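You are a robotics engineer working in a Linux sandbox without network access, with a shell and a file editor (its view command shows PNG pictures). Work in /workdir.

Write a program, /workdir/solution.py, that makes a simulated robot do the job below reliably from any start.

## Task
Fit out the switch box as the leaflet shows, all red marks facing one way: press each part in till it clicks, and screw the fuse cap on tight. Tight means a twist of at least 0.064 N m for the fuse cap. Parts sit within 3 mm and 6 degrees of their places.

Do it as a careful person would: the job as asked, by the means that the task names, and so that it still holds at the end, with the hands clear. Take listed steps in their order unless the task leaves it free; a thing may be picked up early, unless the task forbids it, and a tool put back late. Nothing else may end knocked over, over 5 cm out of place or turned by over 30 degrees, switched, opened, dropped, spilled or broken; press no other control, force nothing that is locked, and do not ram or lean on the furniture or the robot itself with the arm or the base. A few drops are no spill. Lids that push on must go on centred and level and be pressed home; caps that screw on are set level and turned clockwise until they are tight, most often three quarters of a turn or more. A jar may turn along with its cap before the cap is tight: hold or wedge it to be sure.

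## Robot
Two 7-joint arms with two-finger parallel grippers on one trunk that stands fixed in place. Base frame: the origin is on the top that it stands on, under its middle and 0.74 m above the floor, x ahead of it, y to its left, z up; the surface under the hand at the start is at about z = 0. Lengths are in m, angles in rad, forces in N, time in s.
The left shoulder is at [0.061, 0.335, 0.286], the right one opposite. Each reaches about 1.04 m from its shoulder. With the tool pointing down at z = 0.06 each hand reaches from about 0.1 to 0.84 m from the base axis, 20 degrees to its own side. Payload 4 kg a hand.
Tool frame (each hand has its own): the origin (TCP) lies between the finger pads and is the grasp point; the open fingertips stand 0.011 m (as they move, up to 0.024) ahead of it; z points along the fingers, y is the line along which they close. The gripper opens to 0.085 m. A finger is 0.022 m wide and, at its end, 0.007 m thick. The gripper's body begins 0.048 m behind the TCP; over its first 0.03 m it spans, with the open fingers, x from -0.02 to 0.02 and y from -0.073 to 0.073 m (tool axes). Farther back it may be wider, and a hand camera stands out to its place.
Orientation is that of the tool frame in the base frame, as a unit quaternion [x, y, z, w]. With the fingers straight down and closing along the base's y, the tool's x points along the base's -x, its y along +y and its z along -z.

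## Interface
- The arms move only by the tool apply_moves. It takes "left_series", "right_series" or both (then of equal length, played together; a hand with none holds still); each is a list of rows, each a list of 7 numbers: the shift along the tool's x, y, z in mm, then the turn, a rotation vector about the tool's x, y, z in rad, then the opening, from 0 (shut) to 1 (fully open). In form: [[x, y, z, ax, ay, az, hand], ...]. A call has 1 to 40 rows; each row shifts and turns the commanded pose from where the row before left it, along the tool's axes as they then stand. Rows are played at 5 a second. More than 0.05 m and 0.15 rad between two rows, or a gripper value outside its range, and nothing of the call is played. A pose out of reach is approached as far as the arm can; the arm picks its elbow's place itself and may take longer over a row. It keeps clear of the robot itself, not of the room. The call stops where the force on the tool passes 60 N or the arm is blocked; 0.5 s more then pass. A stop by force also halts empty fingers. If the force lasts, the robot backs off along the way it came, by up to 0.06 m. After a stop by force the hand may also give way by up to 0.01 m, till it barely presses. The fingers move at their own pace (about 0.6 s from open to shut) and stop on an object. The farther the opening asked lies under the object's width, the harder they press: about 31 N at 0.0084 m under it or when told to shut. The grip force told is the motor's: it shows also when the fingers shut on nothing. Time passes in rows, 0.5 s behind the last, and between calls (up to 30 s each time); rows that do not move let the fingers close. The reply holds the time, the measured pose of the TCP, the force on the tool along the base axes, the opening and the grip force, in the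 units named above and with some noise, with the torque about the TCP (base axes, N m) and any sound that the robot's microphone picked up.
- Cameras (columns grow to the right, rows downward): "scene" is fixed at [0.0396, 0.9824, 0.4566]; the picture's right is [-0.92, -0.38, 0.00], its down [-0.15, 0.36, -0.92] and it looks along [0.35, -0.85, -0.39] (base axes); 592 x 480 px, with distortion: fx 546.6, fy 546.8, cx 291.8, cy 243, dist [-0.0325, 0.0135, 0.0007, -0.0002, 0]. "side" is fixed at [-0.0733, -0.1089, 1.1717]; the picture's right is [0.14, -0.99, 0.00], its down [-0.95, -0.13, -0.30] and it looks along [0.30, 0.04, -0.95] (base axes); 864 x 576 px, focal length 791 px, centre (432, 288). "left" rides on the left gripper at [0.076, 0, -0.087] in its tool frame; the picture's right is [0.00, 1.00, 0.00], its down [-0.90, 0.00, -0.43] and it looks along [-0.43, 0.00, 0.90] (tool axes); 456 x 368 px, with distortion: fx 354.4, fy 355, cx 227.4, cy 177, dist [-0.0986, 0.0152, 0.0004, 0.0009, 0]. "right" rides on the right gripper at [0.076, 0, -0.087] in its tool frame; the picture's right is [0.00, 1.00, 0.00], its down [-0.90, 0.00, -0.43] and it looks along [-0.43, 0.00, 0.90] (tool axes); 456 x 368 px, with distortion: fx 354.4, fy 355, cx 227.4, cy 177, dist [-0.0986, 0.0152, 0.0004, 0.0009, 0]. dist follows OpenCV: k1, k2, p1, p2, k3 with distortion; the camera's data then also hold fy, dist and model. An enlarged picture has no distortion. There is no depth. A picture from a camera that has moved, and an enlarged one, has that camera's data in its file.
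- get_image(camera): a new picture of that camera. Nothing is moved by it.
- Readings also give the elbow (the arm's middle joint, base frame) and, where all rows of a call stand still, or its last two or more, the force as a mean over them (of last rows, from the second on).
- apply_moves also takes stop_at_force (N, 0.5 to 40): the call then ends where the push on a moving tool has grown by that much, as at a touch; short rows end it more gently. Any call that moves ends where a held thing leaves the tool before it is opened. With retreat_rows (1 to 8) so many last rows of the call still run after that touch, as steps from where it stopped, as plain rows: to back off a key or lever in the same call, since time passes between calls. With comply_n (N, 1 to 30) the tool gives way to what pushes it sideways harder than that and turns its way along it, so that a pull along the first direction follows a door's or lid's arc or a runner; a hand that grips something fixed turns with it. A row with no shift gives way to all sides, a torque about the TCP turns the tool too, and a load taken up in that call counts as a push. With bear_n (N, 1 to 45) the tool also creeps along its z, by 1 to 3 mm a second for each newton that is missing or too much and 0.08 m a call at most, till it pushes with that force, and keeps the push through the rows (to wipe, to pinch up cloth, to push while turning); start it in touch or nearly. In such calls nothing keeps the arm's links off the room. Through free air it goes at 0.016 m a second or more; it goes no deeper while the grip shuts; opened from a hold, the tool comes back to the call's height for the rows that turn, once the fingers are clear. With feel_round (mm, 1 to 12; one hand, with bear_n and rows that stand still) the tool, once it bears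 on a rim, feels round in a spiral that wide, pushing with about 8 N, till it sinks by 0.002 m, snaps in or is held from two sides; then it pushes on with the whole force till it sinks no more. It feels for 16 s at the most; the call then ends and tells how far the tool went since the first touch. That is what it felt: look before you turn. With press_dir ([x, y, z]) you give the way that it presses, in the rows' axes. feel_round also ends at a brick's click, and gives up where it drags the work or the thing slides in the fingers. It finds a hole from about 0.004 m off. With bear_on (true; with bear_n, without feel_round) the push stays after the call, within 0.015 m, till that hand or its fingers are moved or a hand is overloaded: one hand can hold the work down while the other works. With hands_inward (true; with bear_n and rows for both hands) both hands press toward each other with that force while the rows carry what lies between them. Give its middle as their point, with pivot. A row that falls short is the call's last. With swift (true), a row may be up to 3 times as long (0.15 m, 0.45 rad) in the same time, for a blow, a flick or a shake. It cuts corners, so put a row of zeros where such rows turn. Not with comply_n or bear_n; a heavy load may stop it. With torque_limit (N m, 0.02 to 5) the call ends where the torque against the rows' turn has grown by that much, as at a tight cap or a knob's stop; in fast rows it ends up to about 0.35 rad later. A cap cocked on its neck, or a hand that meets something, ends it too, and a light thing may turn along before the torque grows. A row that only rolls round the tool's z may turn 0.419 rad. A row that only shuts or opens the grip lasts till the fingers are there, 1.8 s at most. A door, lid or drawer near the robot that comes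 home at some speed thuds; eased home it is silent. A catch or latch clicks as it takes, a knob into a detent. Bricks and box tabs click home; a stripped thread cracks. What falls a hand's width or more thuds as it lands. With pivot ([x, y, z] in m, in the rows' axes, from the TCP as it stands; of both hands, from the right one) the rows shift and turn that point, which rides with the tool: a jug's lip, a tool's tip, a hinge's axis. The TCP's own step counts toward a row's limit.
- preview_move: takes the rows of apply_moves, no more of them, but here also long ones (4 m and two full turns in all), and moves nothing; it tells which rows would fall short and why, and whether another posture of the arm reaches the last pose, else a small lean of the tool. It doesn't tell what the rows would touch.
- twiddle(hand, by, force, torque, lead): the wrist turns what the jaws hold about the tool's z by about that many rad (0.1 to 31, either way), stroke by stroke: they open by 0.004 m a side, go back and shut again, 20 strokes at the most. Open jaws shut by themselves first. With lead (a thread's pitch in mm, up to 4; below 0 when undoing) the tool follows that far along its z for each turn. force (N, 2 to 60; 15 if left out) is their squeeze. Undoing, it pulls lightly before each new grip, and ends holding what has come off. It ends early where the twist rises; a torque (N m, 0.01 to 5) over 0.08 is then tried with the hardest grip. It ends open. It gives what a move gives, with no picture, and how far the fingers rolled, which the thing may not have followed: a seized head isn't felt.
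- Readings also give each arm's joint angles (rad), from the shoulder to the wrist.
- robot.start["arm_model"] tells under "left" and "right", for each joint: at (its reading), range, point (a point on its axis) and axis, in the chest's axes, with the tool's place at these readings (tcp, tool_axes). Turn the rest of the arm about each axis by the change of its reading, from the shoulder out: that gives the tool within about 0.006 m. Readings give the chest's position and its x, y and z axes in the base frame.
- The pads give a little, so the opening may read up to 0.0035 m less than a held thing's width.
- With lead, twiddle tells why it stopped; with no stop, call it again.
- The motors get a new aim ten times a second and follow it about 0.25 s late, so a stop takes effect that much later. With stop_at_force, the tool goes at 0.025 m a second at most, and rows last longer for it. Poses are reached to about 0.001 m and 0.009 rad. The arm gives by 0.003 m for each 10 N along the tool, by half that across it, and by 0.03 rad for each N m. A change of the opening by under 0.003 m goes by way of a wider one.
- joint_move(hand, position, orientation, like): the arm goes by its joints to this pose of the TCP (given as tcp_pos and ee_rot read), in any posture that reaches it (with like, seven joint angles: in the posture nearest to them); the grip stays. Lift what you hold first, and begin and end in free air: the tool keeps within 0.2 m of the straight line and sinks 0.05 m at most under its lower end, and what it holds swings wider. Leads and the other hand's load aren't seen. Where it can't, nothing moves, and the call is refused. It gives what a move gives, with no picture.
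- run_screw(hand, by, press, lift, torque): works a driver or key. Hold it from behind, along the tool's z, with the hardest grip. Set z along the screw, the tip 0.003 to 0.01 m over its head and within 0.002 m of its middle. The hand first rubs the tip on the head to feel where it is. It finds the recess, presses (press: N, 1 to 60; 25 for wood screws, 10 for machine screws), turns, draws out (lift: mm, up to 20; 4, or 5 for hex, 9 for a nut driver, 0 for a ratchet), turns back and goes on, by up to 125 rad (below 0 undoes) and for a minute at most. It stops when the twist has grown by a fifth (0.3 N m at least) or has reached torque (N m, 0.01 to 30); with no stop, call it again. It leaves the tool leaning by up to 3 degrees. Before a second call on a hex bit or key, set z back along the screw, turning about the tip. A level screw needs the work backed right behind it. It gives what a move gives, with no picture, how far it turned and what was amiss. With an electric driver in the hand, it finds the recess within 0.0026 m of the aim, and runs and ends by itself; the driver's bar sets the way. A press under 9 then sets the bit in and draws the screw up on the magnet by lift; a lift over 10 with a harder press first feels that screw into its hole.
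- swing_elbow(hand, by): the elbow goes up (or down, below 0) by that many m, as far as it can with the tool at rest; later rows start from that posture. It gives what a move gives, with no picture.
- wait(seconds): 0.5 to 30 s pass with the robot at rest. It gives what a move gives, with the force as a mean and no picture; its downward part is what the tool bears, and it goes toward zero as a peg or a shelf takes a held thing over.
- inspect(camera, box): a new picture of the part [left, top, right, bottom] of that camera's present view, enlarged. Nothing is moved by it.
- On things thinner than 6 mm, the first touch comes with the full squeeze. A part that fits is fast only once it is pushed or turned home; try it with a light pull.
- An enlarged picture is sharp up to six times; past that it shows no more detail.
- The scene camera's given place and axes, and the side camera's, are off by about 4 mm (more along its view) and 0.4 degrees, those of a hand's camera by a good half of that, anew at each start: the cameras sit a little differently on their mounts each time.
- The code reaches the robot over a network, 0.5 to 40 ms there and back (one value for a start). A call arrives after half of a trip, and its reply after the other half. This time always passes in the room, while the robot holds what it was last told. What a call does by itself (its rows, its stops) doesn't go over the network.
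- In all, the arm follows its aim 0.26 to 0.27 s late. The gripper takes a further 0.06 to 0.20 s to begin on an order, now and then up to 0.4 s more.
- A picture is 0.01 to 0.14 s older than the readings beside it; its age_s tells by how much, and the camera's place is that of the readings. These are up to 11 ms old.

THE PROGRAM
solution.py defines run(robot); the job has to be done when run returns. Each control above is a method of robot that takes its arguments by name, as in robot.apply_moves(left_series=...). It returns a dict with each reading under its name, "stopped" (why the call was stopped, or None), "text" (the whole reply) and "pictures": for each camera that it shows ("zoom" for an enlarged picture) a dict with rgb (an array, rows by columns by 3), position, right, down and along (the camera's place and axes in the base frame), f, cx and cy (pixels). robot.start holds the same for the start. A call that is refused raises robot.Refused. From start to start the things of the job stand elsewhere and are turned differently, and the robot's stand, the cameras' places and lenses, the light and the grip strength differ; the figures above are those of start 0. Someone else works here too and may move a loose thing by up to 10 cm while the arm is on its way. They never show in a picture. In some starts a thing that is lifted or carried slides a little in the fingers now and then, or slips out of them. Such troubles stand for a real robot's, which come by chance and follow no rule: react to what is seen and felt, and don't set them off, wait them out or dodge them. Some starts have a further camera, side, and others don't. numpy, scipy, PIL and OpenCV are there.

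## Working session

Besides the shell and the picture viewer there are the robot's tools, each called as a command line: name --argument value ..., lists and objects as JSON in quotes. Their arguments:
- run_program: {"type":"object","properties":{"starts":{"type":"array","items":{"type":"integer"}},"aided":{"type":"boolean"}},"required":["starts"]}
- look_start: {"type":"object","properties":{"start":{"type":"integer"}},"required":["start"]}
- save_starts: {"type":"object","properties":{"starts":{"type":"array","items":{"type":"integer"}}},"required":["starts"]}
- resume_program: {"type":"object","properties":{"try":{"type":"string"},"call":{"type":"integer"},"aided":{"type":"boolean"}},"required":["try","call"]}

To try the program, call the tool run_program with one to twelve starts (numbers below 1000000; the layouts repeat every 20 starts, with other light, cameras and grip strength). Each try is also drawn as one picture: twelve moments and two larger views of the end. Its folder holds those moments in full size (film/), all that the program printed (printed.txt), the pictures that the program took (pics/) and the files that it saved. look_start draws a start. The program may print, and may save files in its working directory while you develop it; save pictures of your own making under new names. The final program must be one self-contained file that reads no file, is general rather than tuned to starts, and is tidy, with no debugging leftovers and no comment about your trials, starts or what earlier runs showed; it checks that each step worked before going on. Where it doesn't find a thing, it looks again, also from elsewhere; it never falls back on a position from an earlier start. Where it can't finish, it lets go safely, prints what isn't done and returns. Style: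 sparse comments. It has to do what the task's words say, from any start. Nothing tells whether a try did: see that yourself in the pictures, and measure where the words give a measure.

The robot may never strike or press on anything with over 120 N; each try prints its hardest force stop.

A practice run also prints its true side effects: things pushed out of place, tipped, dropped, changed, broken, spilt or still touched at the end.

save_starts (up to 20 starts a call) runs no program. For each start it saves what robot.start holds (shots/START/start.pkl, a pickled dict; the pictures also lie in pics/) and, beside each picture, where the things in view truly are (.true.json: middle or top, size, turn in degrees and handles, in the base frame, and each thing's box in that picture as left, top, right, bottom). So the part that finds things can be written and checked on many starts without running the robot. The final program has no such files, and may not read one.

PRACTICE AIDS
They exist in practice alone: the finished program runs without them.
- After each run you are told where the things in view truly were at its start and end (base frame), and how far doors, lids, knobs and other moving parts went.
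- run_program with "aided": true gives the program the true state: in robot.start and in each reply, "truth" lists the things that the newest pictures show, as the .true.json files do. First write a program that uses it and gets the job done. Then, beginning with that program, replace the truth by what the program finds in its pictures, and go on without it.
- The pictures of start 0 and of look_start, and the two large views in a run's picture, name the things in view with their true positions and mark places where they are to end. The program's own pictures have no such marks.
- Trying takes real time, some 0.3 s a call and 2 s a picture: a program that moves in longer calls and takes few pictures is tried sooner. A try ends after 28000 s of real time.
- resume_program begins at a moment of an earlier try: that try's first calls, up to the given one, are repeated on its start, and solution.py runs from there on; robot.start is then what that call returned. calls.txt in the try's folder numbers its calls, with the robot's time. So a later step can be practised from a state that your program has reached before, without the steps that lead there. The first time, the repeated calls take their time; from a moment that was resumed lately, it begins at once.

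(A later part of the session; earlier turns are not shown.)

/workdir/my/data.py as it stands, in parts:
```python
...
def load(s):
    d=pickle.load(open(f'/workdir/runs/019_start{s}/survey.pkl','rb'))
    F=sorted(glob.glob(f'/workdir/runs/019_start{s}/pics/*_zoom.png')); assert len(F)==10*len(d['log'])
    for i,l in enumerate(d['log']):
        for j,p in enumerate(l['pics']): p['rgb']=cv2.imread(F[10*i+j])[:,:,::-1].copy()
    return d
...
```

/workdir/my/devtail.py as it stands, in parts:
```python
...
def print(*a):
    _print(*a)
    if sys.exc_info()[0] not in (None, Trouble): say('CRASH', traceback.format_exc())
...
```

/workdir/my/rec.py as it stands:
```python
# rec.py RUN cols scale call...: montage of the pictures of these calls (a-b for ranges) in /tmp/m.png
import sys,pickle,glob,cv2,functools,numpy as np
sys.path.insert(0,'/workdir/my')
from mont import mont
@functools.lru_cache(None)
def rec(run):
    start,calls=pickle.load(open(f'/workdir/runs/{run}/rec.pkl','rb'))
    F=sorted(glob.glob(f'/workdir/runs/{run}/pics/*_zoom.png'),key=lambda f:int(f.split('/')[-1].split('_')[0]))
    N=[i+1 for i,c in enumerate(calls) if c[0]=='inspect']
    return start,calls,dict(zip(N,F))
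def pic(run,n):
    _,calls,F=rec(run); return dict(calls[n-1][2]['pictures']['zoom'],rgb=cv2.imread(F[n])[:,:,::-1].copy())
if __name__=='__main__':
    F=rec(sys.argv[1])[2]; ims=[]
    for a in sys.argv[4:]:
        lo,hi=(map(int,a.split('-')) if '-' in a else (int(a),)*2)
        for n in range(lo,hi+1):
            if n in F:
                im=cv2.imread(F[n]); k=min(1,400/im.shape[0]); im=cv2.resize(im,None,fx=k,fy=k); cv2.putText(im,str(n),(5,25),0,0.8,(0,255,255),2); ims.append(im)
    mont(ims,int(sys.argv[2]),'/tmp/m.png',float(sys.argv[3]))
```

```bash
cd /workdir; cat src/geom.py
```

```text
import collections
import contextlib
import functools
import itertools

import cv2
import numpy as np
from scipy.sparse.csgraph import dijkstra
from scipy.spatial import ConvexHull, cKDTree
from scipy.spatial.transform import Rotation as Rot

MM = 0.001
X, Y, Z = np.eye(3)

# Mean and spread of log brightness, log red/blue and log green/magenta on faces that look up.
PAINTS = {
    'wood': (4.58, 0.51, 0.012, 0.45, 0.11, 0.025),
    'blue': (4.45, -0.55, -0.06, 0.45, 0.14, 0.025),
    'white': (5.3, 0.03, 0.01, 0.22, 0.06, 0.025),
    'cream': (5.25, 0.24, 0.07, 0.22, 0.06, 0.025),
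    'grey': (4.93, -0.05, -0.01, 0.24, 0.06, 0.025),
    'lead': (4.68, -0.05, -0.01, 0.3, 0.06, 0.025),
    'steel': (4.9, -0.01, 0, 0.4, 0.09, 0.025),
    'black': (3.8, -0.02, -0.01, 0.5, 0.16, 0.03),
    'hole': (3.6, 0.1, 0.03, 0.4, 0.35, 0.08),
    'red': (4.55, 1.0, -0.47, 0.35, 0.42, 0.15),
    'green': (4.5, -0.2, 0.72, 0.35, 0.15, 0.2),
    'yellow': (4.68, 1.22, 0.46, 0.3, 0.25, 0.12),
    'brass': (4.55, 0.92, 0.27, 0.6, 0.3, 0.1),
    'brown': (4.3, 0.58, -0.05, 0.36, 0.2, 0.025),
    'slate': (4.57, -0.17, 0.01, 0.27, 0.08, 0.02),
    'unknown': (0, 0, 0, 0.1, 0.1, 0.1),
}
# The colour of the box's top, by which the cameras are balanced.
BOX_COLOUR = (81, 90, 98)
PAINT = {name: 2 * i for i, name in enumerate(PAINTS)}
# How much it counts that a light paint shows darker than it is, as in the hand's shadow.
SHADE = 0.65


def colour_table():
    """For each colour, how surely it is each paint, on a flat and on a steep face, and not the table or a tray."""
    rgb = np.indices((64,) * 3, np.float32).reshape(3, -1).T * 4 + 2
    tone = np.log(rgb + 12) @ np.float32([[1 / 3, 1, -0.5], [1 / 3, 0, 1], [1 / 3, -1, -0.5]])
    table = np.empty((len(rgb), 2 * len(PAINTS)), np.float32)
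    for k, (model, steep) in enumerate(itertools.product(np.float32(list(PAINTS.values())), (0, 1))):
        mean, spread = model[:3] * (1 - steep * np.float32([0.14, 0.3, 0.3])), np.hypot(model[3:], steep * np.float32([0.25, 0.3, 0.04]))
        off = (tone - mean) / spread
        off[:, 0] *= np.where((off[:, 0] < 0) & (mean[0] > 4.5) & (k > 3), SHADE, 1)
        table[:, k] = np.exp(-0.5 * np.square(off).sum(1))
    ground = table[:, PAINT['wood']] + table[:, PAINT['blue']]
    for k, near in enumerate(table.T):
        near /= near + 0.03 + ground * (k > 3)
    return table


LIKENESS = colour_table()
PAINT_BYTES, NEUTRAL = np.uint8(255 * LIKENESS), 89


def unit(v):
    return v / (np.linalg.norm(v, axis=-1, keepdims=True) + 1e-12)


def rot(axis, angle):
    return Rot.from_rotvec(np.multiply.outer(angle, axis)).as_matrix()


def rotvec(R):
    return Rot.from_matrix(R).as_rotvec()


def pose(R=None, p=(0, 0, 0)):
    T = np.eye(4)
    T[:3, 3] = p
    if R is not None:
        T[:3, :3] = R
    return T


def inv(T):
    return np.linalg.inv(T)


def apply(T, P):
    return P @ T[:3, :3].T + T[:3, 3]


def shifted(T, d):
    return pose(T[:3, :3], T[:3, 3] + d)


def ring(r, n=24):
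    a = np.arange(n) * 2 * np.pi / n
    return r * np.c_[np.cos(a), np.sin(a)]


def rect(w, l):
    return np.array([[w, l], [-w, l], [-w, -l], [w, -l]]) / 2


def level(outline, z, at=(0, 0)):
    return np.c_[outline + at, np.full(len(outline), z)]


def block(w, l, z0, z1, at=(0, 0), r=0):
    if not r:
        return np.r_[level(rect(w, l), z0, at), level(rect(w, l), z1, at)]
    ball = np.concatenate([level(ring(r * np.cos(a), 12), r * np.sin(a)) for a in np.radians(np.arange(-90, 91, 30))])
    return (block(w - 2 * r, l - 2 * r, z0 + r, z1 - r, at)[:, None] + ball).reshape(-1, 3)


def lathe(*profile, at=(0, 0), n=24):
    return np.concatenate([level(ring(r, n), z, at) for r, z in profile])


class Shape:
    """Convex solids and flat marks, given in mm as (points, paint), sampled along edges and faces."""

    def __init__(self, solids, marks=(), step=1.0, symmetry=1):
        self.solids, self.marks, self.symmetry = list(solids), list(marks), symmetry
        edges, faces, planes = [], [], []
        rng = np.random.default_rng(0)

        def add_edge(a, b, left, right, crease):
            n = max(1, round(np.linalg.norm(b - a) / step))
            points = a + np.outer((np.arange(n) + 0.5) / n, b - a)
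            edges.append(np.c_[points, np.tile([*unit(b - a), *left, *right, crease, np.linalg.norm(b - a) / n], (n, 1))])

        for points, paint in solids:
            hull = ConvexHull(points)
            normal = hull.equations[:, :3]
            planes.append(np.unique(hull.equations.round(6), axis=0) * [1, 1, 1, MM])
            bend = np.einsum('nd,nkd->nk', normal, normal[hull.neighbors])
            for i, k in np.argwhere((bend < 0.9999) & (hull.neighbors > np.arange(len(bend))[:, None])):
                add_edge(*points[np.delete(hull.simplices[i], k)], normal[i], normal[hull.neighbors[i, k]], bend[i, k] < 0.6)
            tri = points[hull.simplices]
            area = np.linalg.norm(np.cross(tri[:, 1] - tri[:, 0], tri[:, 2] - tri[:, 0]), axis=1) / 2
            n = int(area.sum() / (3 * step) ** 2) + 1
            pick = np.searchsorted(np.cumsum(area), (np.arange(n) + 0.5) / n * area.sum())
            spots = np.einsum('nk,nkd->nd', rng.dirichlet([1, 1, 1], n), tri[pick])
            faces.append(np.c_[spots, normal[pick], np.tile([area.sum() / n, PAINT[paint]], (n, 1))])
        faces = np.concatenate(faces)
        for outline, paint in marks:
            ahead, middle = np.roll(outline, -1, axis=0), outline.mean(0)
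            up = np.cross(outline - middle, ahead - middle).sum(0) / 2
            area, up = np.linalg.norm(up), unit(up)
            for a, b in zip(outline, ahead):
                add_edge(a, b, up, up, True)
            faces = faces[(np.abs((faces[:, :3] - middle) @ up) > 0.6)
                          | (np.cross(ahead - outline, faces[:, None, :3] - outline) @ up < 0).any(1)]
            spots = np.concatenate([middle + k * (outline[::len(outline) // 4] - middle) for k in (0.25, 0.55)]) + 0.3 * up
            weight = max(area, min(4 * area, 200)) / len(spots)
            faces = np.r_[faces, np.c_[spots, np.tile([*up, weight, PAINT[paint]], (len(spots), 1))]]
        edges = np.concatenate(edges)
        self.point, self.tangent, self.side = edges[:, :3] * MM, edges[:, 3:6], edges[:, 6:12].reshape(-1, 2, 3)
        self.crease, self.length = edges[:, 12] > 0, edges[:, 13]
        self.spot, self.normal, self.area, self.paint = faces[:, :3] * MM, faces[:, 3:6], faces[:, 6], faces[:, 7].astype(int)
        self.planes, self.first = np.concatenate(planes), np.cumsum([0] + [len(p) for p in planes[:-1]])
        corners = np.concatenate([s[0] for s in solids]) * MM
        self.corners = corners[ConvexHull(corners).vertices]
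        self.middle = (corners.min(0) + corners.max(0)) / 2
        self.radius = np.linalg.norm(self.corners - self.middle, axis=1).max()
        cloud = np.r_[corners, self.point, self.spot]
        self.cloud = cloud[np.unique((cloud / (3 * step * MM)).round(), axis=0, return_index=True)[1]]
        self.templates = {}

    def hides(self, P, eye, margin=-0.15 * MM):
        d = P @ self.planes[:, :3].T + self.planes[:, 3] - margin
        rate = self.planes[:, :3] @ eye + self.planes[:, 3] - margin - d
        t = -d / np.where(np.abs(rate) < 1e-9, 1e-9, rate)
        enter = np.maximum.reduceat(np.where(rate <= -1e-9, t, 0), self.first, axis=1)
        leave = np.minimum.reduceat(np.where(rate <= -1e-9, 1, t), self.first, axis=1)
        return (np.maximum(enter, 0) < np.minimum(leave, 1)).any(1)

    def distance(self, P):
        return np.maximum.reduceat(P @ self.planes[:, :3].T + self.planes[:, 3], self.first, axis=1).min(1)

    def edges_seen(self, eye):
        facing = np.einsum('nkd,nd->nk', self.side, unit(eye - self.point))
        front = (facing > 0).sum(1)
        i = np.flatnonzero((front == 1) | (front == 2) & self.crease & (facing.min(1) > 0.08))
        return i[~self.hides(self.point[i], eye)]

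    def spots_seen(self, eye):
        facing = np.einsum('nd,nd->n', self.normal, unit(eye - self.spot))
        i = np.flatnonzero(facing > 0.15)
        i = i[~self.hides(self.spot[i], eye)]
        return i, self.area[i] * facing[i]


class View:
    """One undistorted picture with the pose of its camera."""

    def __init__(self, picture, mount=np.eye(4), gain=np.ones(3)):
        axes = Rot.from_matrix(np.c_[picture['right'], picture['down'], picture['along']]).as_matrix()
        self.given, self.raw = pose(axes, picture['position']), picture['rgb']
        self.f, self.centre = picture['f'], np.array([picture['cx'], picture['cy']]) - 0.5
        self.size = np.array(self.raw.shape[1::-1])
        self.open = np.ones(self.raw.shape[:2], np.uint8)
        self.blockers, self.accounted = [], np.zeros((2, *self.open.shape), np.uint8)
        self.correct(mount, gain)

    def correct(self, mount, gain):
        """Allows for the camera's place on its mount and for its colour cast."""
        self.T = self.given @ mount
        self.rgb = cv2.GaussianBlur(np.minimum(self.raw * gain, 255 * min(*gain, 1)).astype(np.float32), (0, 0), 0.8)
        self.colour = (self.rgb.astype(np.int32) >> 2) @ np.int32([4096, 64, 1])
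        View.evidence.cache_clear()

    @property
    def eye(self):
        return self.T[:3, 3]

    def project(self, P):
        c = (P - self.eye) @ self.T[:3, :3]
        return c[..., :2] / np.maximum(c[..., 2:], 1e-3) * self.f + self.centre

    def ground(self, uv, z):
        d = np.concatenate([(uv - self.centre) / self.f, np.ones_like(uv[..., :1])], -1) @ self.T[:3, :3].T
        return self.eye + d * (z - self.eye[2]) / np.minimum(d[..., 2:], -1e-3)

    def scale(self, p):
        return self.f / ((p - self.eye) @ self.T[:3, 2])

    def shows(self, P, border=3):
        uv, rays = self.project(P), unit(P - self.eye)
        ok = ((uv > border) & (uv < self.size - 1 - border)).all(1)
        for shape, T, margin in self.blockers:
            middle = apply(T, shape.middle)
            near = ok & (np.linalg.norm(np.cross(rays, middle - self.eye), axis=1) < shape.radius + margin)
            if near.any():
                ok[near] = ~shape.hides(apply(inv(T), P[near]), apply(inv(T), self.eye), margin)
        return ok

    def outline(self, shape, T):
        """Indices, places, pixels and pixel normals of the shape's visible edge samples."""
        i = shape.edges_seen(apply(inv(T), self.eye))
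        i = i[self.shows(apply(T, shape.point[i]))]
        P = apply(T, shape.point[i])
        uv = self.project(P)
        t = self.project(P + 1e-4 * shape.tangent[i] @ T[:3, :3].T) - uv
        seen = np.linalg.norm(t, axis=1) / (1e-4 * self.scale(P)) * shape.length[i]
        return i, P, uv, unit(t[:, ::-1] * [1, -1]), seen

    def draw(self, pieces, T):
        paints = np.zeros_like(self.open)
        for points, paint in sorted(pieces, key=lambda piece: piece[0][:, 2].max()):
            uv = self.project(apply(T, points * MM)).clip(-5000, 5000).round().astype(np.int32)
            cv2.fillConvexPoly(paints, cv2.convexHull(uv), PAINT[paint])
        return paints

    def cover(self, shape, T, grow=0):
        return cv2.dilate(self.draw(shape.solids, T), np.ones((2 * grow + 1,) * 2)) > 0

    def account_for(self, shape, T):
        """Notes the edges and paints that a known thing explains, so that they are no evidence of another."""
        paints, (_, P, uv, _, _) = self.draw(shape.solids + shape.marks, T), self.outline(shape, T)
        for pixel, scale in zip(uv.round().astype(int).tolist(), self.scale(P)):
            cv2.circle(self.accounted[0], pixel, int(0.0016 * scale) + 1, 1, -1)
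        self.accounted[1] = (paints > 0) & (np.maximum(LIKENESS[self.colour, paints], LIKENESS[self.colour, paints + 1]) > 0.7)

    def pick(self, image, P):
        u, v = np.moveaxis(np.clip(self.project(P) + 1.5, 0, self.size + 1).astype(int), -1, 0)
        return np.pad(image, 1)[v, u]

    @functools.lru_cache(4)
    def evidence(self):
        """Maps at four scales that speak for edges by direction and for paints by slope."""
        dx, dy = (cv2.Sobel(self.rgb, -1, 1 - a, a) / 4 for a in (0, 1))
        xx, yy, xy = (dx * dx).sum(2), (dy * dy).sum(2), (dx * dy).sum(2)
        strength = np.clip((np.sqrt(xx + yy) / (np.linalg.norm(self.rgb, axis=2) + 40) - 0.025) / 0.1, 0, 1)
        turn = np.arctan2(2 * xy, xx - yy)[..., None] - np.arange(8, dtype=np.float32) * np.pi / 4
        m, maps = np.dstack([np.uint8(255 * strength[..., None] * np.maximum(np.cos(turn), 0) ** 2), PAINT_BYTES[self.colour]]), []
        for layers, accounted in zip((m[..., :8], m[..., 8:]), self.accounted > 0):
            layers[accounted] = np.minimum(layers[accounted], NEUTRAL)
        m[self.open == 0] = NEUTRAL
        for _ in range(4):
            maps.append(np.pad(cv2.GaussianBlur(m, (3, 3), 0.6), ((1, 1), (1, 1), (0, 0)), constant_values=NEUTRAL))
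            m[..., :8] = cv2.dilate(m[..., :8].copy(), np.ones((3, 3)))
            m = cv2.resize(m, None, fx=0.5, fy=0.5)
        return maps


def sample(image, uv):
    uv = uv.astype(np.float32)
    return cv2.remap(image, uv[..., 0], uv[..., 1], cv2.INTER_LINEAR, borderMode=cv2.BORDER_REPLICATE)


def find_edges(view, uv, normal, reach):
    """Offset in pixels to the likeliest edge along each normal, and its contrast."""
    n = int(reach) + 3
    steps = np.arange(-n - 1, n + 2)
    line = uv[:, None] + steps[:, None] * normal[:, None]
    aside = 1.2 * normal[:, None, ::-1] * [1, -1]
    profile = (sample(view.rgb, line) + sample(view.rgb, line + aside) + sample(view.rgb, line - aside)) / 3
    slope = np.linalg.norm(profile[:, 2:] - profile[:, :-2], axis=2)
    contrast = slope / (np.linalg.norm(profile[:, 1:-1], axis=2) + 40)
    a, b, c = slope[:, :-2], slope[:, 1:-1], slope[:, 2:]
    worth = np.where((b >= a) & (b > c), np.sqrt(np.minimum(contrast[:, 1:-1], 0.25)), 0)
    k = np.argmax(worth * np.exp(-(steps[2:-2] / reach) ** 2), axis=1)
    rows = np.arange(len(uv))
    a, b, c = a[rows, k], b[rows, k], c[rows, k]
    return steps[2:-2][k] + (a - c) / np.minimum(2 * (a - 2 * b + c), -1e-6), worth[rows, k] ** 2


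def edge_terms(view, shape, T, reach):
    """Edge misses in m, their weights, and their slopes by a shift and a turn of the shape about its middle."""
    i, P, uv, normal, seen = view.outline(shape, T)
    if not len(i):
        return i, P, np.zeros((0, 3)), np.zeros(0), np.zeros(0), seen
    scale = view.scale(P)
    miss, contrast = find_edges(view, uv, normal, max(reach * scale.mean(), 1.5))
    pull = np.c_[normal, -np.einsum('nd,nd->n', normal, uv - view.centre) / view.f] @ view.T[:3, :3].T
    return i, P, pull, miss / scale, np.clip((contrast - 0.012) / 0.04, 0, 1), seen


def nudge(T, d, about):
    R = Rot.from_rotvec(d[3:]).as_matrix()
    return pose(R, about + d[:3] - R @ about) @ T


def refine(shape, views, T, slack, reaches=(3, 2, 1.2, 0.7, 0.5), axes=np.eye(3)):
    """Fits the pose to the pictures' edges; slack is the leeway for shifts and turns along the given axes."""
    start, frame = T, np.kron(np.eye(2), axes)
    prior = frame @ np.diag(1 / np.square(slack)) @ frame.T
    for reach in np.array(reaches) * MM:
        middle = apply(T, shape.middle)
        _, P, pull, miss, sure, seen = (np.concatenate(v) for v in zip(*(edge_terms(v, shape, T, reach) for v in views)))
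        J = np.c_[pull, np.cross(P - middle, pull)]
        off = np.r_[middle - apply(start, shape.middle), rotvec(T[:3, :3] @ start[:3, :3].T)]
        d = np.zeros(6)
        for width in (1, 0.5, 0.35):
            w = sure * seen / (1 + ((miss - J @ d) / (width * reach)) ** 2) ** 2 / (1.5 * reach) ** 2
            d = np.linalg.solve(J.T * w @ J + prior, J.T * w @ miss - prior @ off)
        T = nudge(T, d, middle)
    return T


def support(shape, views, T, within=0.6 * MM):
    """Share of the visible outline that lies on edges in the pictures, and the visible length in mm."""
    found = total = 0
    for view in views:
        i, P, _, miss, sure, seen = edge_terms(view, shape, T, within)
        if len(i):
            found += (sure * seen)[np.abs(miss) < max(within, 1 / view.scale(P).mean())].sum()
            total += seen.sum()
    return found / max(total, 1), total


def calibrate(shape, views, T, slack):
    """Fits the camera's place on its mount together with the pose of one thing seen from several sides."""
    mount, prior = np.eye(4), np.diag(1 / np.square([*slack, 0.004, 0.004, 0.004, 0.007, 0.007, 0.007]))
    off = np.zeros(12)
    for reach in np.array([5, 4, 3, 2, 1.5, 1, 0.7, 0.7]) * MM:
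        middle, rows = apply(T, shape.middle), []
        for view in views:
            view.T = view.given @ mount
            _, P, pull, miss, sure, seen = edge_terms(view, shape, T, reach)
            R = view.T[:3, :3]
            rows.append((np.c_[pull, np.cross(P - middle, pull), -pull @ R, -np.cross(P - view.eye, pull) @ R], miss, sure * seen))
        J, miss, sure = (np.concatenate(v) for v in zip(*rows))
        d = np.zeros(12)
        for width in (1, 0.5, 0.35):
            w = sure / (1 + ((miss - J @ d) / (width * reach)) ** 2) ** 2 / (1.5 * reach) ** 2
            d = np.linalg.solve(J.T * w @ J + prior, J.T * w @ miss - prior @ off)
        off += d
        T, mount = nudge(T, d[:6], middle), mount @ nudge(np.eye(4), d[6:], np.zeros(3))
    for view in views:
        view.T = view.given @ mount
    return T, mount


def top_colour(shape, views, T):
    """The colour in which the pictures show the plain top of the shape."""
    P = apply(T, shape.spot[(shape.normal[:, 2] > 0.9) & (shape.paint == PAINT[shape.solids[0][1]])])
    return np.median(np.concatenate([sample(view.raw, view.project(P[view.shows(P)])[None])[0] for view in views]), axis=0)
```

```bash
cd /workdir; cat src/find.py; python3 my/rec.py 030_start1013 3 1.0 259 260 276 277 280 286
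```

```text
from parts import *

_k = np.arange(120) + 0.5
DIRECTIONS = np.c_[np.sqrt(1 - (1 - _k / 60) ** 2)[:, None] * np.c_[np.cos(2.39996 * _k), np.sin(2.39996 * _k)], 1 - _k / 60]
SPOTS, EDGES, EDGE_WIDTH = 50, 70, 5


def spread(weights, n):
    return np.searchsorted(np.cumsum(weights), (np.arange(n) + 0.5) / n * weights.sum())


def template(shape, k):
    """Rows of point, normal or tangent, paint and weight for the shape as seen from direction k."""
    if k not in shape.templates:
        eye = shape.middle + 0.5 * DIRECTIONS[k]
        (i, area), j = shape.spots_seen(eye), shape.edges_seen(eye)
        length = shape.length[j] * np.linalg.norm(np.cross(shape.tangent[j], DIRECTIONS[k]), axis=1)
        i, j = i[spread(area, SPOTS)], j[spread(length, EDGES)]
        shape.templates[k] = np.r_[
            np.c_[shape.spot[i], shape.normal[i], shape.paint[i], np.full(SPOTS, area.sum() / SPOTS)],
            np.c_[shape.point[j], shape.tangent[j], np.zeros(EDGES), np.full(EDGES, EDGE_WIDTH * length.sum() / EDGES)]].astype(np.float32)
    return shape.templates[k]


def rate(shape, view, T, blur):
    """Evidence in mm2 for each of the poses T."""
    if len(T) > 5000:
        return np.concatenate([rate(shape, view, some, blur) for some in np.array_split(T, len(T) // 4000 + 1)])
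    halvings = int(np.clip(round(np.log2(0.5 * blur * view.f / view.eye[2])), 0, 3))
    maps, shrink = view.evidence()[halvings], 0.5 ** halvings
    C = (inv(view.T) @ T).astype(np.float32)
    bins = np.argmax(-np.einsum('nab,na->nb', C[:, :3, :3], C[:, :3, 3] + C[:, :3, :3] @ shape.middle) @ DIRECTIONS.T, axis=1)
    score = np.zeros(len(T))
    for k in np.unique(bins):
        rows, n = template(shape, k), np.flatnonzero(bins == k)
        R = C[n, :3, :3]
        P = R @ rows[:, :3].T + C[n, :3, 3:]
        xy = P[:, :2] / np.maximum(P[:, 2:], 0.01)
        t = R @ rows[SPOTS:, 3:6].T
        t = t[:, :2] - xy[:, :, SPOTS:] * t[:, 2:]
        layer = np.c_[8 + rows[:SPOTS, 6].astype(int) + (T[n, 2, :3] @ rows[:SPOTS, 3:6].T < 0.5),
                      (np.arctan2(t[:, 1], t[:, 0]) * (8 / np.pi) + 12.5).astype(int) % 8]
        u, v = (np.clip((xy[:, a] * view.f + view.centre[a] + 0.5) * shrink + 1, 0, maps.shape[1 - a] - 1).astype(int) for a in (0, 1))
        score[n] = (maps[v, u, layer] @ rows[:, 7] - NEUTRAL * rows[:, 7].sum()) / 255
    return score


def novelty(shape, view, T):
    """How much speaks for the shape at T that nothing known accounts for; 0 if nothing does."""
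    rows = template(shape, np.argmax(DIRECTIONS @ (apply(inv(T), view.eye) - shape.middle)))
    return rate(shape, view, T[None], 0.002)[0] / rows[:, 7].sum()


def distinct(shape, T, score, count):
    x = T[:, :3, 0]
    side = {1: x, 2: 0.5 * (x[:, :, None] * x[:, None]).reshape(-1, 9)}.get(shape.symmetry, x[:, :0])
    key = np.c_[(T[:, :3, :3] @ shape.middle + T[:, :3, 3]) / shape.radius, T[:, :3, 2], side]
    score, kept = score.copy(), []
    while len(kept) < count and score.max() > -np.inf:
        kept.append(np.argmax(score))
        score[np.linalg.norm(key - key[kept[-1]], axis=1) < 0.6] = -np.inf
    return T[kept]


def search(shape, views, T, step, upright, count=6):
    """The best few poses near the given ones, which lie about a step apart."""
    rng = np.random.default_rng(0)
    score = sum(rate(shape, v, T, step) for v in views)
    T = distinct(shape, T, score, count)
    n = 50 if upright else 150
    while step > 1.2 * MM:
        turn = rng.normal(0, min(step / shape.radius, 0.25) * 0.8, (len(T), n, 3)) * (Z if upright else 1)
        shift = rng.normal(0, step * 0.6, (len(T), n, 3)) * (X + Y)
        shift += rng.normal(0, step * (not upright), (len(T), n, 1)) * unit(views[-1].eye - T[:, None, :3, 3])
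        turn[:, 0] = shift[:, 0] = 0
        tries = np.repeat(T[:, None], n, 1)
        tries[..., :3, :3] = Rot.from_rotvec(turn.reshape(-1, 3)).as_matrix().reshape(len(T), n, 3, 3) @ T[:, None, :3, :3]
        tries[..., :3, 3] += shift + (T[:, None, :3, :3] - tries[..., :3, :3]) @ shape.middle
        step *= 0.7
        score = sum(rate(shape, v, tries.reshape(-1, 4, 4), step) for v in views).reshape(len(T), n)
        T = tries[np.arange(len(T)), score.argmax(1)]
    order = np.argsort(-score.max(1))
    return T[order], score.max(1)[order]


def turns(shape, step, upright):
    """Orientations that move the shape's far corners by about a step from one to the next."""
    n = int(np.clip(np.pi * shape.radius / step, 12, 40)) // 4 * 4
    spins = rot(Z, np.arange(max(n // shape.symmetry, 1)) * 2 * np.pi / n)
    if upright:
        return spins
    if shape is SHAPES['frame']:
        leans = rot(Y, np.arange(-3, 4) * 0.14)[:, None] @ rot(X, np.arange(-4, 5) * 0.29)
        return (spins[:, None, None] @ leans).reshape(-1, 3, 3)
    ups = DIRECTIONS[::3]
    leans = Rot.from_rotvec(unit(np.cross(Z, ups)) * np.arccos(ups[:, 2:])).as_matrix()
    return (leans[:, None] @ rot(Z, np.arange(12 // shape.symmetry) * np.pi / 6)).reshape(-1, 3, 3)


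def resting(shape, R, places):
    """Poses with each orientation, resting at each place."""
    T = np.tile(np.eye(4), (len(R), len(places), 1, 1))
    T[..., :3, :3] = R[:, None]
    T[..., :3, 3] = places - np.c_[(R @ shape.middle)[:, :2], (R[:, 2] @ shape.corners.T).min(1)][:, None]
    return T.reshape(-1, 4, 4)


def verdict(shape, views, T):
    """How well the pictures bear out outline, paint and marks, from 0 to 1; the area seen in mm2; and its share of the whole."""
    edges, length = support(shape, views, T)
    seen, whole = [], 0
    for view in views:
        i, area = shape.spots_seen(apply(inv(T), view.eye))
        P = apply(T, shape.spot[i])
        steep = shape.normal[i] @ T[2, :3] < 0.5
        area = area * np.where(steep, 0.5, 1)
        whole += area.sum()
        seen.append((area * view.shows(P), LIKENESS[view.pick(view.colour, P), shape.paint[i] + steep], shape.paint[i]))
    area, likeness, paint = map(np.concatenate, zip(*seen))
    marks = area * np.isin(paint, [PAINT[name] for name in ('red', 'yellow', 'hole')])
    lacking = max(1 - 2 * (marks @ likeness + 5) / (marks.sum() + 10), 0)
    fit = (edges + area @ likeness / max(area.sum(), 1)) / 2 * (1 - 0.25 * lacking)
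    return fit, area.sum() + EDGE_WIDTH * length, area.sum() / max(whole, 1)


CELL = 0.004
GROUND = np.dstack(np.meshgrid(np.arange(-0.2, 1, CELL), np.arange(-1.1, 1.1, CELL), 0, indexing='ij')).reshape(300, -1, 3)
FLAT = (0.01, 0.01, 1e-4, 1e-4, 1e-4, 0.1)
BOX_SEEN = 0.45


def chart(views, paint, z=0):
    """For each view and ground cell: 1 where that paint shows at height z, -1 where another does, else 0."""
    return np.array([v.pick(np.where(LIKENESS[v.colour, PAINT[paint]] > 0.5, 1, -1) * v.open, GROUND + z * Z) for v in views])


def patches(mask, least):
    mask = cv2.morphologyEx(np.uint8(mask), cv2.MORPH_OPEN, np.ones((3, 3)))
    _, label, stats, _ = cv2.connectedComponentsWithStats(mask)
    return [GROUND[label == k] for k in 1 + np.argsort(-stats[1:, 4]) if stats[k, 4] * CELL ** 2 > least]


def find_table(views):
    top = (chart(views, 'wood') > 0).any(0) | (chart(views, 'blue') > 0).any(0)
    cells = patches(top, 0)[0][:, :2]
    return np.percentile(cells, [0.1, 99.9], axis=0), top


def find_leaflet(views, table, top):
    inside = ((GROUND[..., :2] > table[0]) & (GROUND[..., :2] < table[1])).all(2)
    vote = np.where(top, -2, (chart(views, 'white') > 0).any(0) * inside).astype(np.float32)
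    behind, ahead = (cv2.boxFilter(vote, -1, (round(0.42 / CELL), 10), anchor=(52, k)) for k in (0, 9))
    T = pose(rot(Z, -np.pi / 2), GROUND.reshape(-1, 3)[np.argmax(behind - 0.2 * np.maximum(ahead, -1))])
    return refine(SHAPES['leaflet'], views, T, (0.01, 0.02, 1e-4, 1e-4, 1e-4, 0.03), (12, 8, 5, 3))


def find_trays(views):
    for cells in patches(chart(views, 'blue', 0.014).sum(0) > 0, 0.04):
        centre, size, angle = cv2.minAreaRect(np.float32(cells[:, :2]))
        R = rot(Z, np.radians(angle + 90 * (size[0] > size[1])))
        yield refine(SHAPES['tray'], views, pose(R, [*centre, 0]), FLAT, (3, 2))


def find_box(shape, views, places):
    T = search(shape, views, resting(shape, turns(shape, 0.02, True), places), 0.02, True)[0][0]
    T = [refine(shape, views, T @ pose(R), FLAT, (5, 3, 2, 1)) for R in rot(Z, np.array([0, np.pi]))]
    return max(T, key=lambda T: verdict(shape, views, T)[0])
```

View /tmp/m.png

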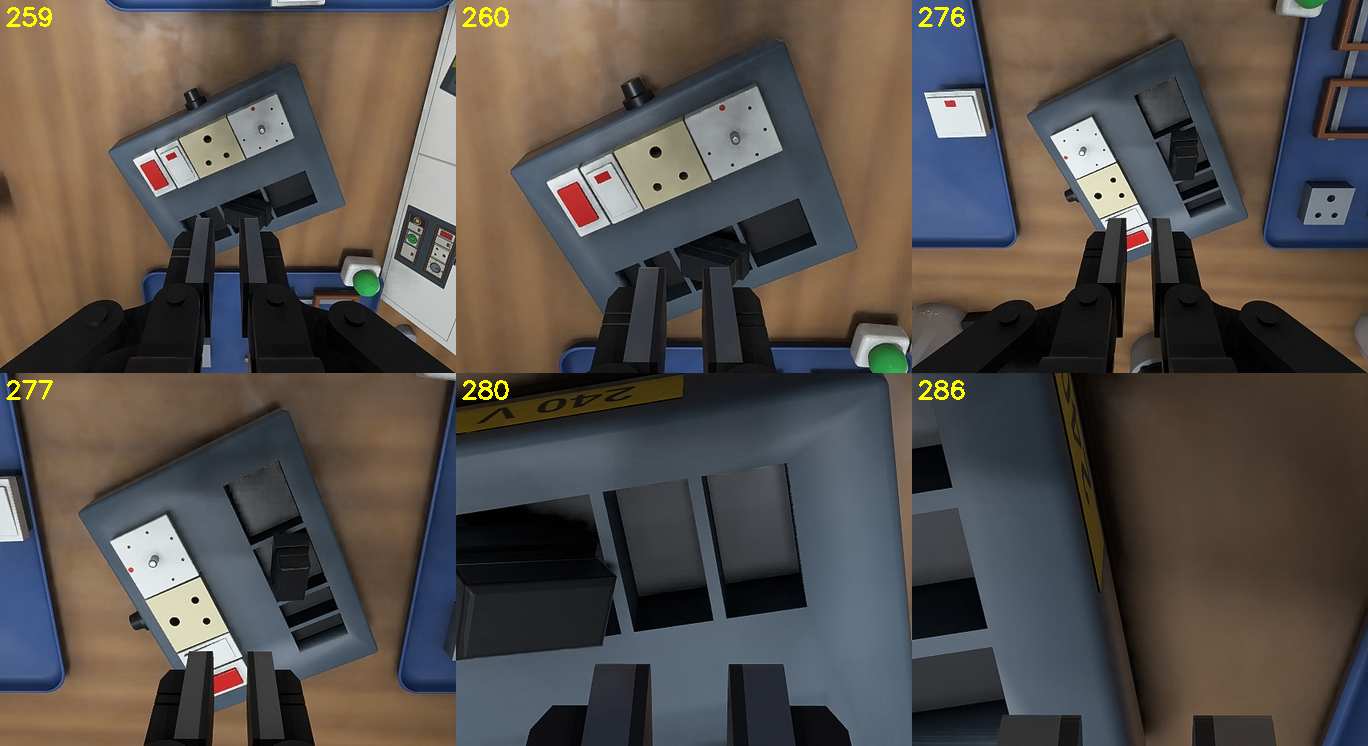

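```bash
cd /workdir; for d in runs/02[0-9]_* runs/01[0-9]_* runs/030*; do [ -f $d/log.txt ] || continue; n=$(grep -c "pick True" $d/log.txt); s=$(grep -B1 -E "left the tool" $d/log.txt | grep -c "left the tool"); echo "$(basename $d) picks $n slips $s $(grep -A1 'left the tool' $d/log.txt | grep -o 'the [a-z -]* slipped' | sed 's/the //; s/ slipped//' | tr '\n' ',')"; done | awk '$3>0' | column -c 200 | head -50
```

```text
bash: column: command not found
```

```bash
cd /workdir; awk '/DROP knob/{f=1} f' runs/030_start1007/log.txt | cut -c1-200 | head -24; awk '/== fuse$/{f=1} /== knob/{f=0} f' runs/030_start1007/log.txt | cut -c1-200 | grep -v visit | head -70
```

```text
 594  998.7 DROP knob [248.1 -92.  137.8]
 596 1000.8 TROUBLE the knob slipped out of the fingers
 596 1000.8 DOUBT [248.1 -92.2 137.7]
 596 1000.8 == knob
 597 1002.9 visit left [ 304. -116.    0.] 0.34
 599 1004.7 visit left [ 176. -188.    0.] 0.34
 601 1006.0 visit left [  88. -172.    0.] 0.34
 603 1008.5 visit left [180. 100.   0.] 0.34
 605 1008.5 see fuse cap mid [292.3 293.2  16.3] yaw -76.9 tilt 82.2 fit 0.19 v1 
 606 1013.1 visit left [532. -80.   0.] 0.34
 608 1015.4 visit left [ 608. -136.    0.] 0.34
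 610 1015.4 see knob mid [522.6 -61.8  15.8] yaw -47.1 tilt 82.5 fit 0.23 v1 
 611 1017.6 visit left [ 624. -164.    0.] 0.34
 613 1017.6 see fuse cap mid [537.4 -76.9  11.7] yaw -72.8 tilt 85.7 fit 0.41 v1 
 614 1018.9 visit left [ 624. -164.    0.] 0.34
 616 1018.9 see fuse cap mid [539.6 -77.4  26.8] yaw -10.4 tilt 79.9 fit 0.46 v1 
 618 1026.3 visit left [  60. -148.    0.] 0.34
 620 1031.1 visit left [280. 284.   0.] 0.34
 622 1034.7 visit left [ 76. 124.   0.] 0.34
 625 1045.9 visit right [ 624. -164.    0.] 0.34
 627 1049.4 visit right [ 356. -352.    0.] 0.34
 629 1053.1 visit right [539.6 -77.4  26.8] 0.25
 630 1053.1 see fuse cap mid [539.6 -77.   26.9] yaw -10.3 tilt 79.7 fit 0.13 v1 
 630 1053.1 see fuse cap mid [539.9 -77.5  26.5] yaw -10.4 tilt 80.0 fit 0.29 v2 
 506  840.8 == fuse
 506  840.8 plan direct left cost 0.4 lean 8 goal [318.9  65.5  41.5]
 509  845.8 see fuse mid [ 242.3 -239.6   19.9] yaw -89.4 tilt 0.0 fit 0.70 v1 
 509  845.8 see fuse mid [ 241.5 -239.4   19.8] yaw -89.4 tilt 0.0 fit 0.75 v2 SURE
 509  845.8 examined fuse -> [-0.6  0.7 -0. ] [0. 0. 0.]
 513  853.4    apply l {'stop_at_force': 5} [ 239.8 -237.9   48.9] F [0.2, 0.4, -0.6] gap 0.0265 
 515  855.8    apply l {'stop_at_force': 6} [ 240.3 -236.7   60.8] F [-0.6, -0.1, 0.4] gap 0.0065 
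 516  857.2 pick True gap 6.5
 517  860.3 DROP fuse [303.8  43.3 142.1]
 519  862.6 TROUBLE the fuse slipped out of the fingers
 519  862.6 DOUBT [303.7  43.8 142. ]
 519  862.6 == fuse
 521  864.3 box [-0.1  0.1 -0. ] [ 0.  -0.  -0.1] sup 0.72 4942
 522  864.3 see fuse mid [306.   64.4  56.3] yaw -30.2 tilt 23.6 fit 0.52 v1 
 525  868.4 see fuse mid [301.4  80.   71.8] yaw 125.2 tilt 28.5 fit 0.54 v1 
 525  868.4 see fuse mid [305.4  83.   65. ] yaw 136.4 tilt 29.9 fit 0.49 v2 
 525  868.4 examined fuse -> GONE
 527  868.4 see fuse mid [243.3  39.7  12.3] yaw 14.1 tilt 51.0 fit 0.91 v1 
 529  875.4 see fuse mid [243.2  42.    5.4] yaw -64.1 tilt 81.4 fit 0.96 v1 
 529  875.4 see fuse mid [244.3  41.6   2.2] yaw -59.7 tilt 84.4 fit 0.93 v2 SURE
 529  875.4 examined fuse -> [-2.7  0.2 -1. ] [-0.  45.3 -0.4]
 530  875.4 plan direct None
 530  875.4 plan STAGE None
 530  875.4 plan STAGE left cost 5.6 lean 90 goal [488.8  31.2   3. ]
 534  892.0 see fuse mid [254.7  43.6  15.9] yaw -14.5 tilt 0.0 fit 0.85 v1 SURE
 534  892.0 examined fuse -> [-29.8   6.   23.5] [15.5 83.   2.6]
 535  892.0 pick False gap 85.2
 536  893.1 == fuse
 536  893.1 plan direct None
 536  893.1 plan STAGE None
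 536  893.1 plan STAGE left cost 6.3 lean 150 goal [ 360.  -124.1    7. ]
 539  900.7 see fuse mid [244.2  36.8   7.7] yaw -55.2 tilt 72.4 fit 0.90 v1 
 539  900.7 see fuse mid [244.3  42.9   2.8] yaw 113.9 tilt 87.9 fit 0.88 v2 SURE
 539  900.7 examined fuse -> [25.7 -5.8 28.4] [-16.4 -86.4  -3.2]
 540  900.7 pick False gap 85.2
 541  903.0 == fuse
 541  903.0 plan direct None
 541  903.0 plan STAGE None
 541  903.0 plan STAGE left cost 4.9 lean 90 goal [188.8  91.2   3. ]
 544  913.2 see fuse mid [255.4  43.6  15.9] yaw -11.8 tilt 0.0 fit 0.86 v1 SURE
 544  913.2 examined fuse -> [-29.    4.4  25.9] [15.8 86.5  2.6]
 545  913.2 pick False gap 85.2
 546  914.2 == fuse
 546  914.2 plan direct None
 546  914.2 plan STAGE None
 546  914.2 plan STAGE left cost 6.3 lean 150 goal [ 360.  -124.1    7. ]
 549  922.5 see fuse mid [244.3  38.8   6. ] yaw 43.0 tilt 101.0 fit 0.89 v1 
 549  922.5 see fuse mid [244.4  42.8   3. ] yaw 81.4 tilt 91.4 fit 0.91 v2 SURE
 549  922.5 examined fuse -> [-4.7  0.9 28.3] [15.  87.3 -3.5]
 550  922.5 pick False gap 85.2
 551  924.8 == fuse
 551  924.8 plan direct left cost 5.9 lean 60 goal [318.6  65.6  51.4]
 554  931.0 see fuse mid [243.9  41.6   3.1] yaw 96.1 tilt 90.2 fit 0.90 v1 
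 554  931.0 see fuse mid [244.3  42.6   2.6] yaw 92.2 tilt 89.8 fit 0.81 v3 SURE
 554  931.0 examined fuse -> [-0.9 -0.   0.1] [0.3 1.7 0. ]
 558  937.2    apply l {'stop_at_force': 5} [227.5  41.2  26.7] F [-0.1, -0.1, -0.9] gap 0.0255 
 560  939.6    apply l {'stop_at_force': 6} [228.7  42.   39.1] F [-0.8, -0.6, 0.4] gap 0.0064 
 561  941.0 pick True gap 6.4
 562  941.0 REFUSED joint_move it found no way there; nothing moved
 562  941.0 TROUBLE joint_move refused: it found no way there; nothing moved
 565  954.2 box [-0.2 -0.7 -0. ] [-0.  0.  0.] sup 0.73 3593
 567  955.4 box [-0.1  0.5  0. ] [-0.  0.  0.] sup 0.69 3701
 568  956.3 over [-0.2 -0.5 20.3] [0.2 0.2 0. ] true [1.5 0.5 5.4] t2
 569  958.4    apply l {'stop_at_force': 3} [308.7  43.7  92.2] F [0.4, 0.0, 0.5] gap 0.0064 stopped in row 8 (left hand): the force on the tool changed by as much as was asked; the commanded pose now
 570  964.4    apply l {'bear_n': 8, 'feel_round': 3} [311.3  44.3  79.2] F [0.4, -0.7, 0.7] gap 0.006 the left tool went since the first touch: [0.0024, 0.0007, -0.0129] / stopped in row 6 (left hand
 570  964.4 in True False [-2.   2.   1.2] [0.2 0.4 0.6]
 574  967.8 seated True [ 0.2 -0.1 -0. ] [0. 0. 0.] fit 0.79
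 574  967.8 done fuse (-62.5, -42, 36) clicks 10
 574  967.8 PRESS fuse
 578  975.2 box [ 0.4  0.5 -0. ] [ 0.  -0.   0.1] sup 0.79 3217
```

```bash
cd /workdir; for d in runs/02[0-9]_* runs/01[0-9]_* runs/030*; do [ -f $d/log.txt ] || continue; n=$(grep -c "pick True" $d/log.txt); s=$(grep -c "left the tool" $d/log.txt); echo "$(basename $d) picks $n slips $s $(grep -A1 'left the tool' $d/log.txt | grep -o 'the [a-z -]* slipped' | sed 's/the //; s/ slipped//' | tr '\n' ',')"; done | awk '$3>0' | paste -sd'|' | fold -w 220; sed -n '/^ 566 /,/^ 575 /p' runs/030_start1002/log.txt | head -3; python3 - <<'P'
import pickle,numpy as np
from scipy.spatial.transform import Rotation as Rot
np.set_printoptions(precision=2,suppress=True,linewidth=200)
s,c=pickle.load(open('runs/030_start1002/rec.pkl','rb'))
for i in range(566,578):
    n,k,r=c[i]
    if n=='joint_move':
        R=Rot.from_quat(k['orientation']).as_matrix()
        print(i+1,k['hand'],np.array(k['position']),'z',R[:,2],'x',R[:,0],'like',np.array(k['like']), r if isinstance(r,str) else np.array(r[k['hand']+'_joint angles']))
print(c[565][2]['left_tcp_pos'] if 'left_tcp_pos' in c[565][2] else c[563][2]['left_tcp_pos'], c[563][2]['left_elbow'], c[563][2]['left_joint angles'])
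P
cat src/kin.py
```

```text
021_start0 picks 14 slips 0 |021_start9 picks 10 slips 2 |022_start40 picks 15 slips 0 |022_start41 picks 16 slips 0 |022_start42 picks 11 slips 0 |022_start43 picks 16 slips 10 |022_start44 picks 16 slips 0 |022_start45
 picks 11 slips 0 |022_start46 picks 15 slips 0 |022_start47 picks 16 slips 0 |022_start48 picks 6 slips 1 |022_start49 picks 15 slips 1 |027_start60 picks 7 slips 2 two-pin socket,two-pin socket,|028_start61 picks 2 sli
ps 0 |028_start65 picks 21 slips 0 |028_start70 picks 15 slips 0 |028_start71 picks 16 slips 0 |028_start72 picks 15 slips 0 |028_start73 picks 19 slips 1 fuse holder,|028_start74 picks 5 slips 2 fuse holder,|028_start75
 picks 16 slips 4 frame,frame,|028_start76 picks 16 slips 0 |028_start77 picks 15 slips 0 |028_start78 picks 22 slips 2 fuse cap,|028_start79 picks 16 slips 0 |029_start81 picks 15 slips 1 |029_start98 picks 20 slips 0 |
030_start1002 picks 19 slips 2 frame,fuse,|030_start1007 picks 22 slips 1 frame,|030_start1013 picks 6 slips 2 |030_start1016 picks 17 slips 9 
 566 1006.0 plan direct right cost 5.5 lean 60 goal [361.7  68.5  51.6]
 568 1010.0 REFUSED joint_move it found no way there; nothing moved
 568 1010.0 TROUBLE joint_move refused: it found no way there; nothing moved
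568 right [0.13 0.19 0.14] z [ 0.66  0.07 -0.75] x [0.74 0.07 0.67] like [ 1.83  0.76  0.    1.59  0.83  1.1  -2.24] it found no way there; nothing moved
569 right [ 0.08 -0.03  0.33] z [-0. -0. -1.] x [ 0.52 -0.86  0.  ] like [ 1.5  -0.01  0.    1.81  0.    1.34 -2.52] [ 1.39 -0.02 -0.1   1.81 -0.    1.34 -2.52]
570 right [0.13 0.19 0.14] z [ 0.66  0.07 -0.75] x [0.74 0.07 0.67] like [ 1.83  0.76  0.    1.59  0.83  1.1  -2.24] it found no way there; nothing moved
571 right [ 0.08 -0.03  0.41] z [ 0.  0. -1.] x [ 0.52 -0.85 -0.  ] like [ 1.5  -0.04  0.    1.58  0.    1.6  -2.52] [ 1.38 -0.04 -0.12  1.57 -0.    1.6  -2.52]
572 right [0.13 0.19 0.14] z [ 0.66  0.07 -0.75] x [0.74 0.07 0.67] like [ 1.83  0.76  0.    1.59  0.83  1.1  -2.24] it found no way there; nothing moved
573 right [ 0.08 -0.03  0.49] z [ 0.  0. -1.] x [ 0.52 -0.85 -0.  ] like [ 1.5  -0.01  0.    1.29  0.    1.86 -2.52] [ 1.37 -0.   -0.13  1.28  0.    1.86 -2.52]
574 right [0.13 0.19 0.14] z [ 0.66  0.07 -0.75] x [0.74 0.07 0.67] like [ 1.83  0.76  0.    1.59  0.83  1.1  -2.24] it found no way there; nothing moved
575 right [ 0.22 -0.08  0.33] z [-0. -0. -1.] x [ 0.19 -0.98  0.  ] like [ 1.   -0.01  0.    1.81  0.    1.34 -2.38] [ 1.08 -0.02  0.08  1.81  0.    1.35 -2.38]
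576 right [0.13 0.19 0.14] z [ 0.66  0.07 -0.75] x [0.74 0.07 0.67] like [ 1.83  0.76  0.    1.59  0.83  1.1  -2.24] it found no way there; nothing moved
577 right [ 0.22 -0.08  0.41] z [ 0. -0. -1.] x [ 0.19 -0.98  0.  ] like [ 1.   -0.03  0.    1.57  0.    1.6  -2.38] [ 1.07 -0.04  0.07  1.58  0.01  1.6  -2.38]
578 right [0.13 0.19 0.14] z [ 0.66  0.07 -0.75] x [0.74 0.07 0.67] like [ 1.83  0.76  0.    1.59  0.83  1.1  -2.24] it found no way there; nothing moved
[0.2412, 0.5164, 0.3258] [0.0231, 0.3027, 0.704] [-0.768, -0.113, 0.033, 1.904, 0.003, 1.349, 0.0]
from geom import *


class Chain:
    """Kinematics of one arm, for many postures at once."""

    def __init__(self, model, chest):
        self.range = np.array(model['range'])
        self.axis, self.point = np.array(model['axis'], float), np.array(model['point']) + chest
        self.axis /= np.linalg.norm(self.axis, axis=1)[:, None]
        self.tool = pose(Rot.from_matrix(np.array(model['tool_axes']).T).as_matrix(), np.array(model['tcp']) + chest)
        links = self.links(-np.array([model['at']]))[0]
        self.point = np.einsum('jab,jb->ja', links[:, :3, :3], self.point) + links[:, :3, 3]
        self.axis = np.einsum('jab,jb->ja', links[:, :3, :3], self.axis)
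        self.tool = links[6] @ self.tool
        self.sign = np.sign(self.axis[:, 1] + self.axis[:, 2])
        self.shoulder = np.r_[self.point[0, :2], self.point[1, 2]]
        self.upper, self.fore, self.hand = np.diff([*self.point[[1, 3, 5], 2], self.tool[2, 3]])

    def links(self, q):
        out, T = np.empty((len(q), 7, 4, 4)), np.eye(4)
        for j in range(7):
            E = np.tile(np.eye(4), (len(q), 1, 1))
            E[:, :3, :3] = rot(self.axis[j], q[:, j])
            E[:, :3, 3] = self.point[j] - E[:, :3, :3] @ self.point[j]
            out[:, j] = T = T @ E
        return out

    def solve(self, T):
        """Elbow-up postures for tool poses T, and which of them are valid."""
        Y, Z = np.eye(3)[1:]
        w = T[:, :3, 3] - self.hand * T[:, :3, 2] - self.shoulder
        d = np.linalg.norm(w, axis=1)
        a, b = self.upper, self.fore
        q = np.zeros((len(T), 7))
        q[:, 0] = np.arctan2(w[:, 1], w[:, 0])
        q[:, 3] = np.arccos(np.clip((d * d - a * a - b * b) / (2 * a * b), -0.9, 0.99))
        q[:, 1] = np.arccos(w[:, 2] / d) - np.arctan2(b * np.sin(q[:, 3]), a + b * np.cos(q[:, 3]))
        W = (rot(Z, q[:, 0]) @ rot(Y, q[:, 1] + q[:, 3])).transpose(0, 2, 1) @ T[:, :3, :3] @ self.tool[:3, :3].T
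        q[:, 4] = np.arctan(W[:, 1, 2] / (W[:, 0, 2] + 1e-12))
        W = rot(Z, -q[:, 4]) @ W
        q[:, 5] = np.arctan2(W[:, 0, 2], W[:, 2, 2])
        q[:, 6] = np.arctan2(W[:, 1, 0], W[:, 1, 1])
        q *= self.sign
        for _ in range(5):
            L = self.links(q)
            now = L[:, 6] @ self.tool
            err = np.c_[T[:, :3, 3] - now[:, :3, 3],
                        0.3 * Rot.from_matrix(T[:, :3, :3] @ now[:, :3, :3].transpose(0, 2, 1)).as_rotvec()]
            ax = np.einsum('njab,jb->nja', L[:, :, :3, :3], self.axis)
            pt = np.einsum('njab,jb->nja', L[:, :, :3, :3], self.point) + L[:, :, :3, 3]
            J = np.concatenate([np.cross(ax, now[:, None, :3, 3] - pt), 0.3 * ax], 2)
            q += (J @ np.linalg.solve(J.transpose(0, 2, 1) @ J + 1e-5 * np.eye(6), err[..., None]))[..., 0]
        q[:, 6] = (q[:, 6] + np.pi) % (2 * np.pi) - np.pi
        ok = (np.linalg.norm(err, axis=1) < 1e-3) & (q > self.range[:, 0] + 0.04).all(1) & (q < self.range[:, 1] - 0.04).all(1)
        return q, ok
```

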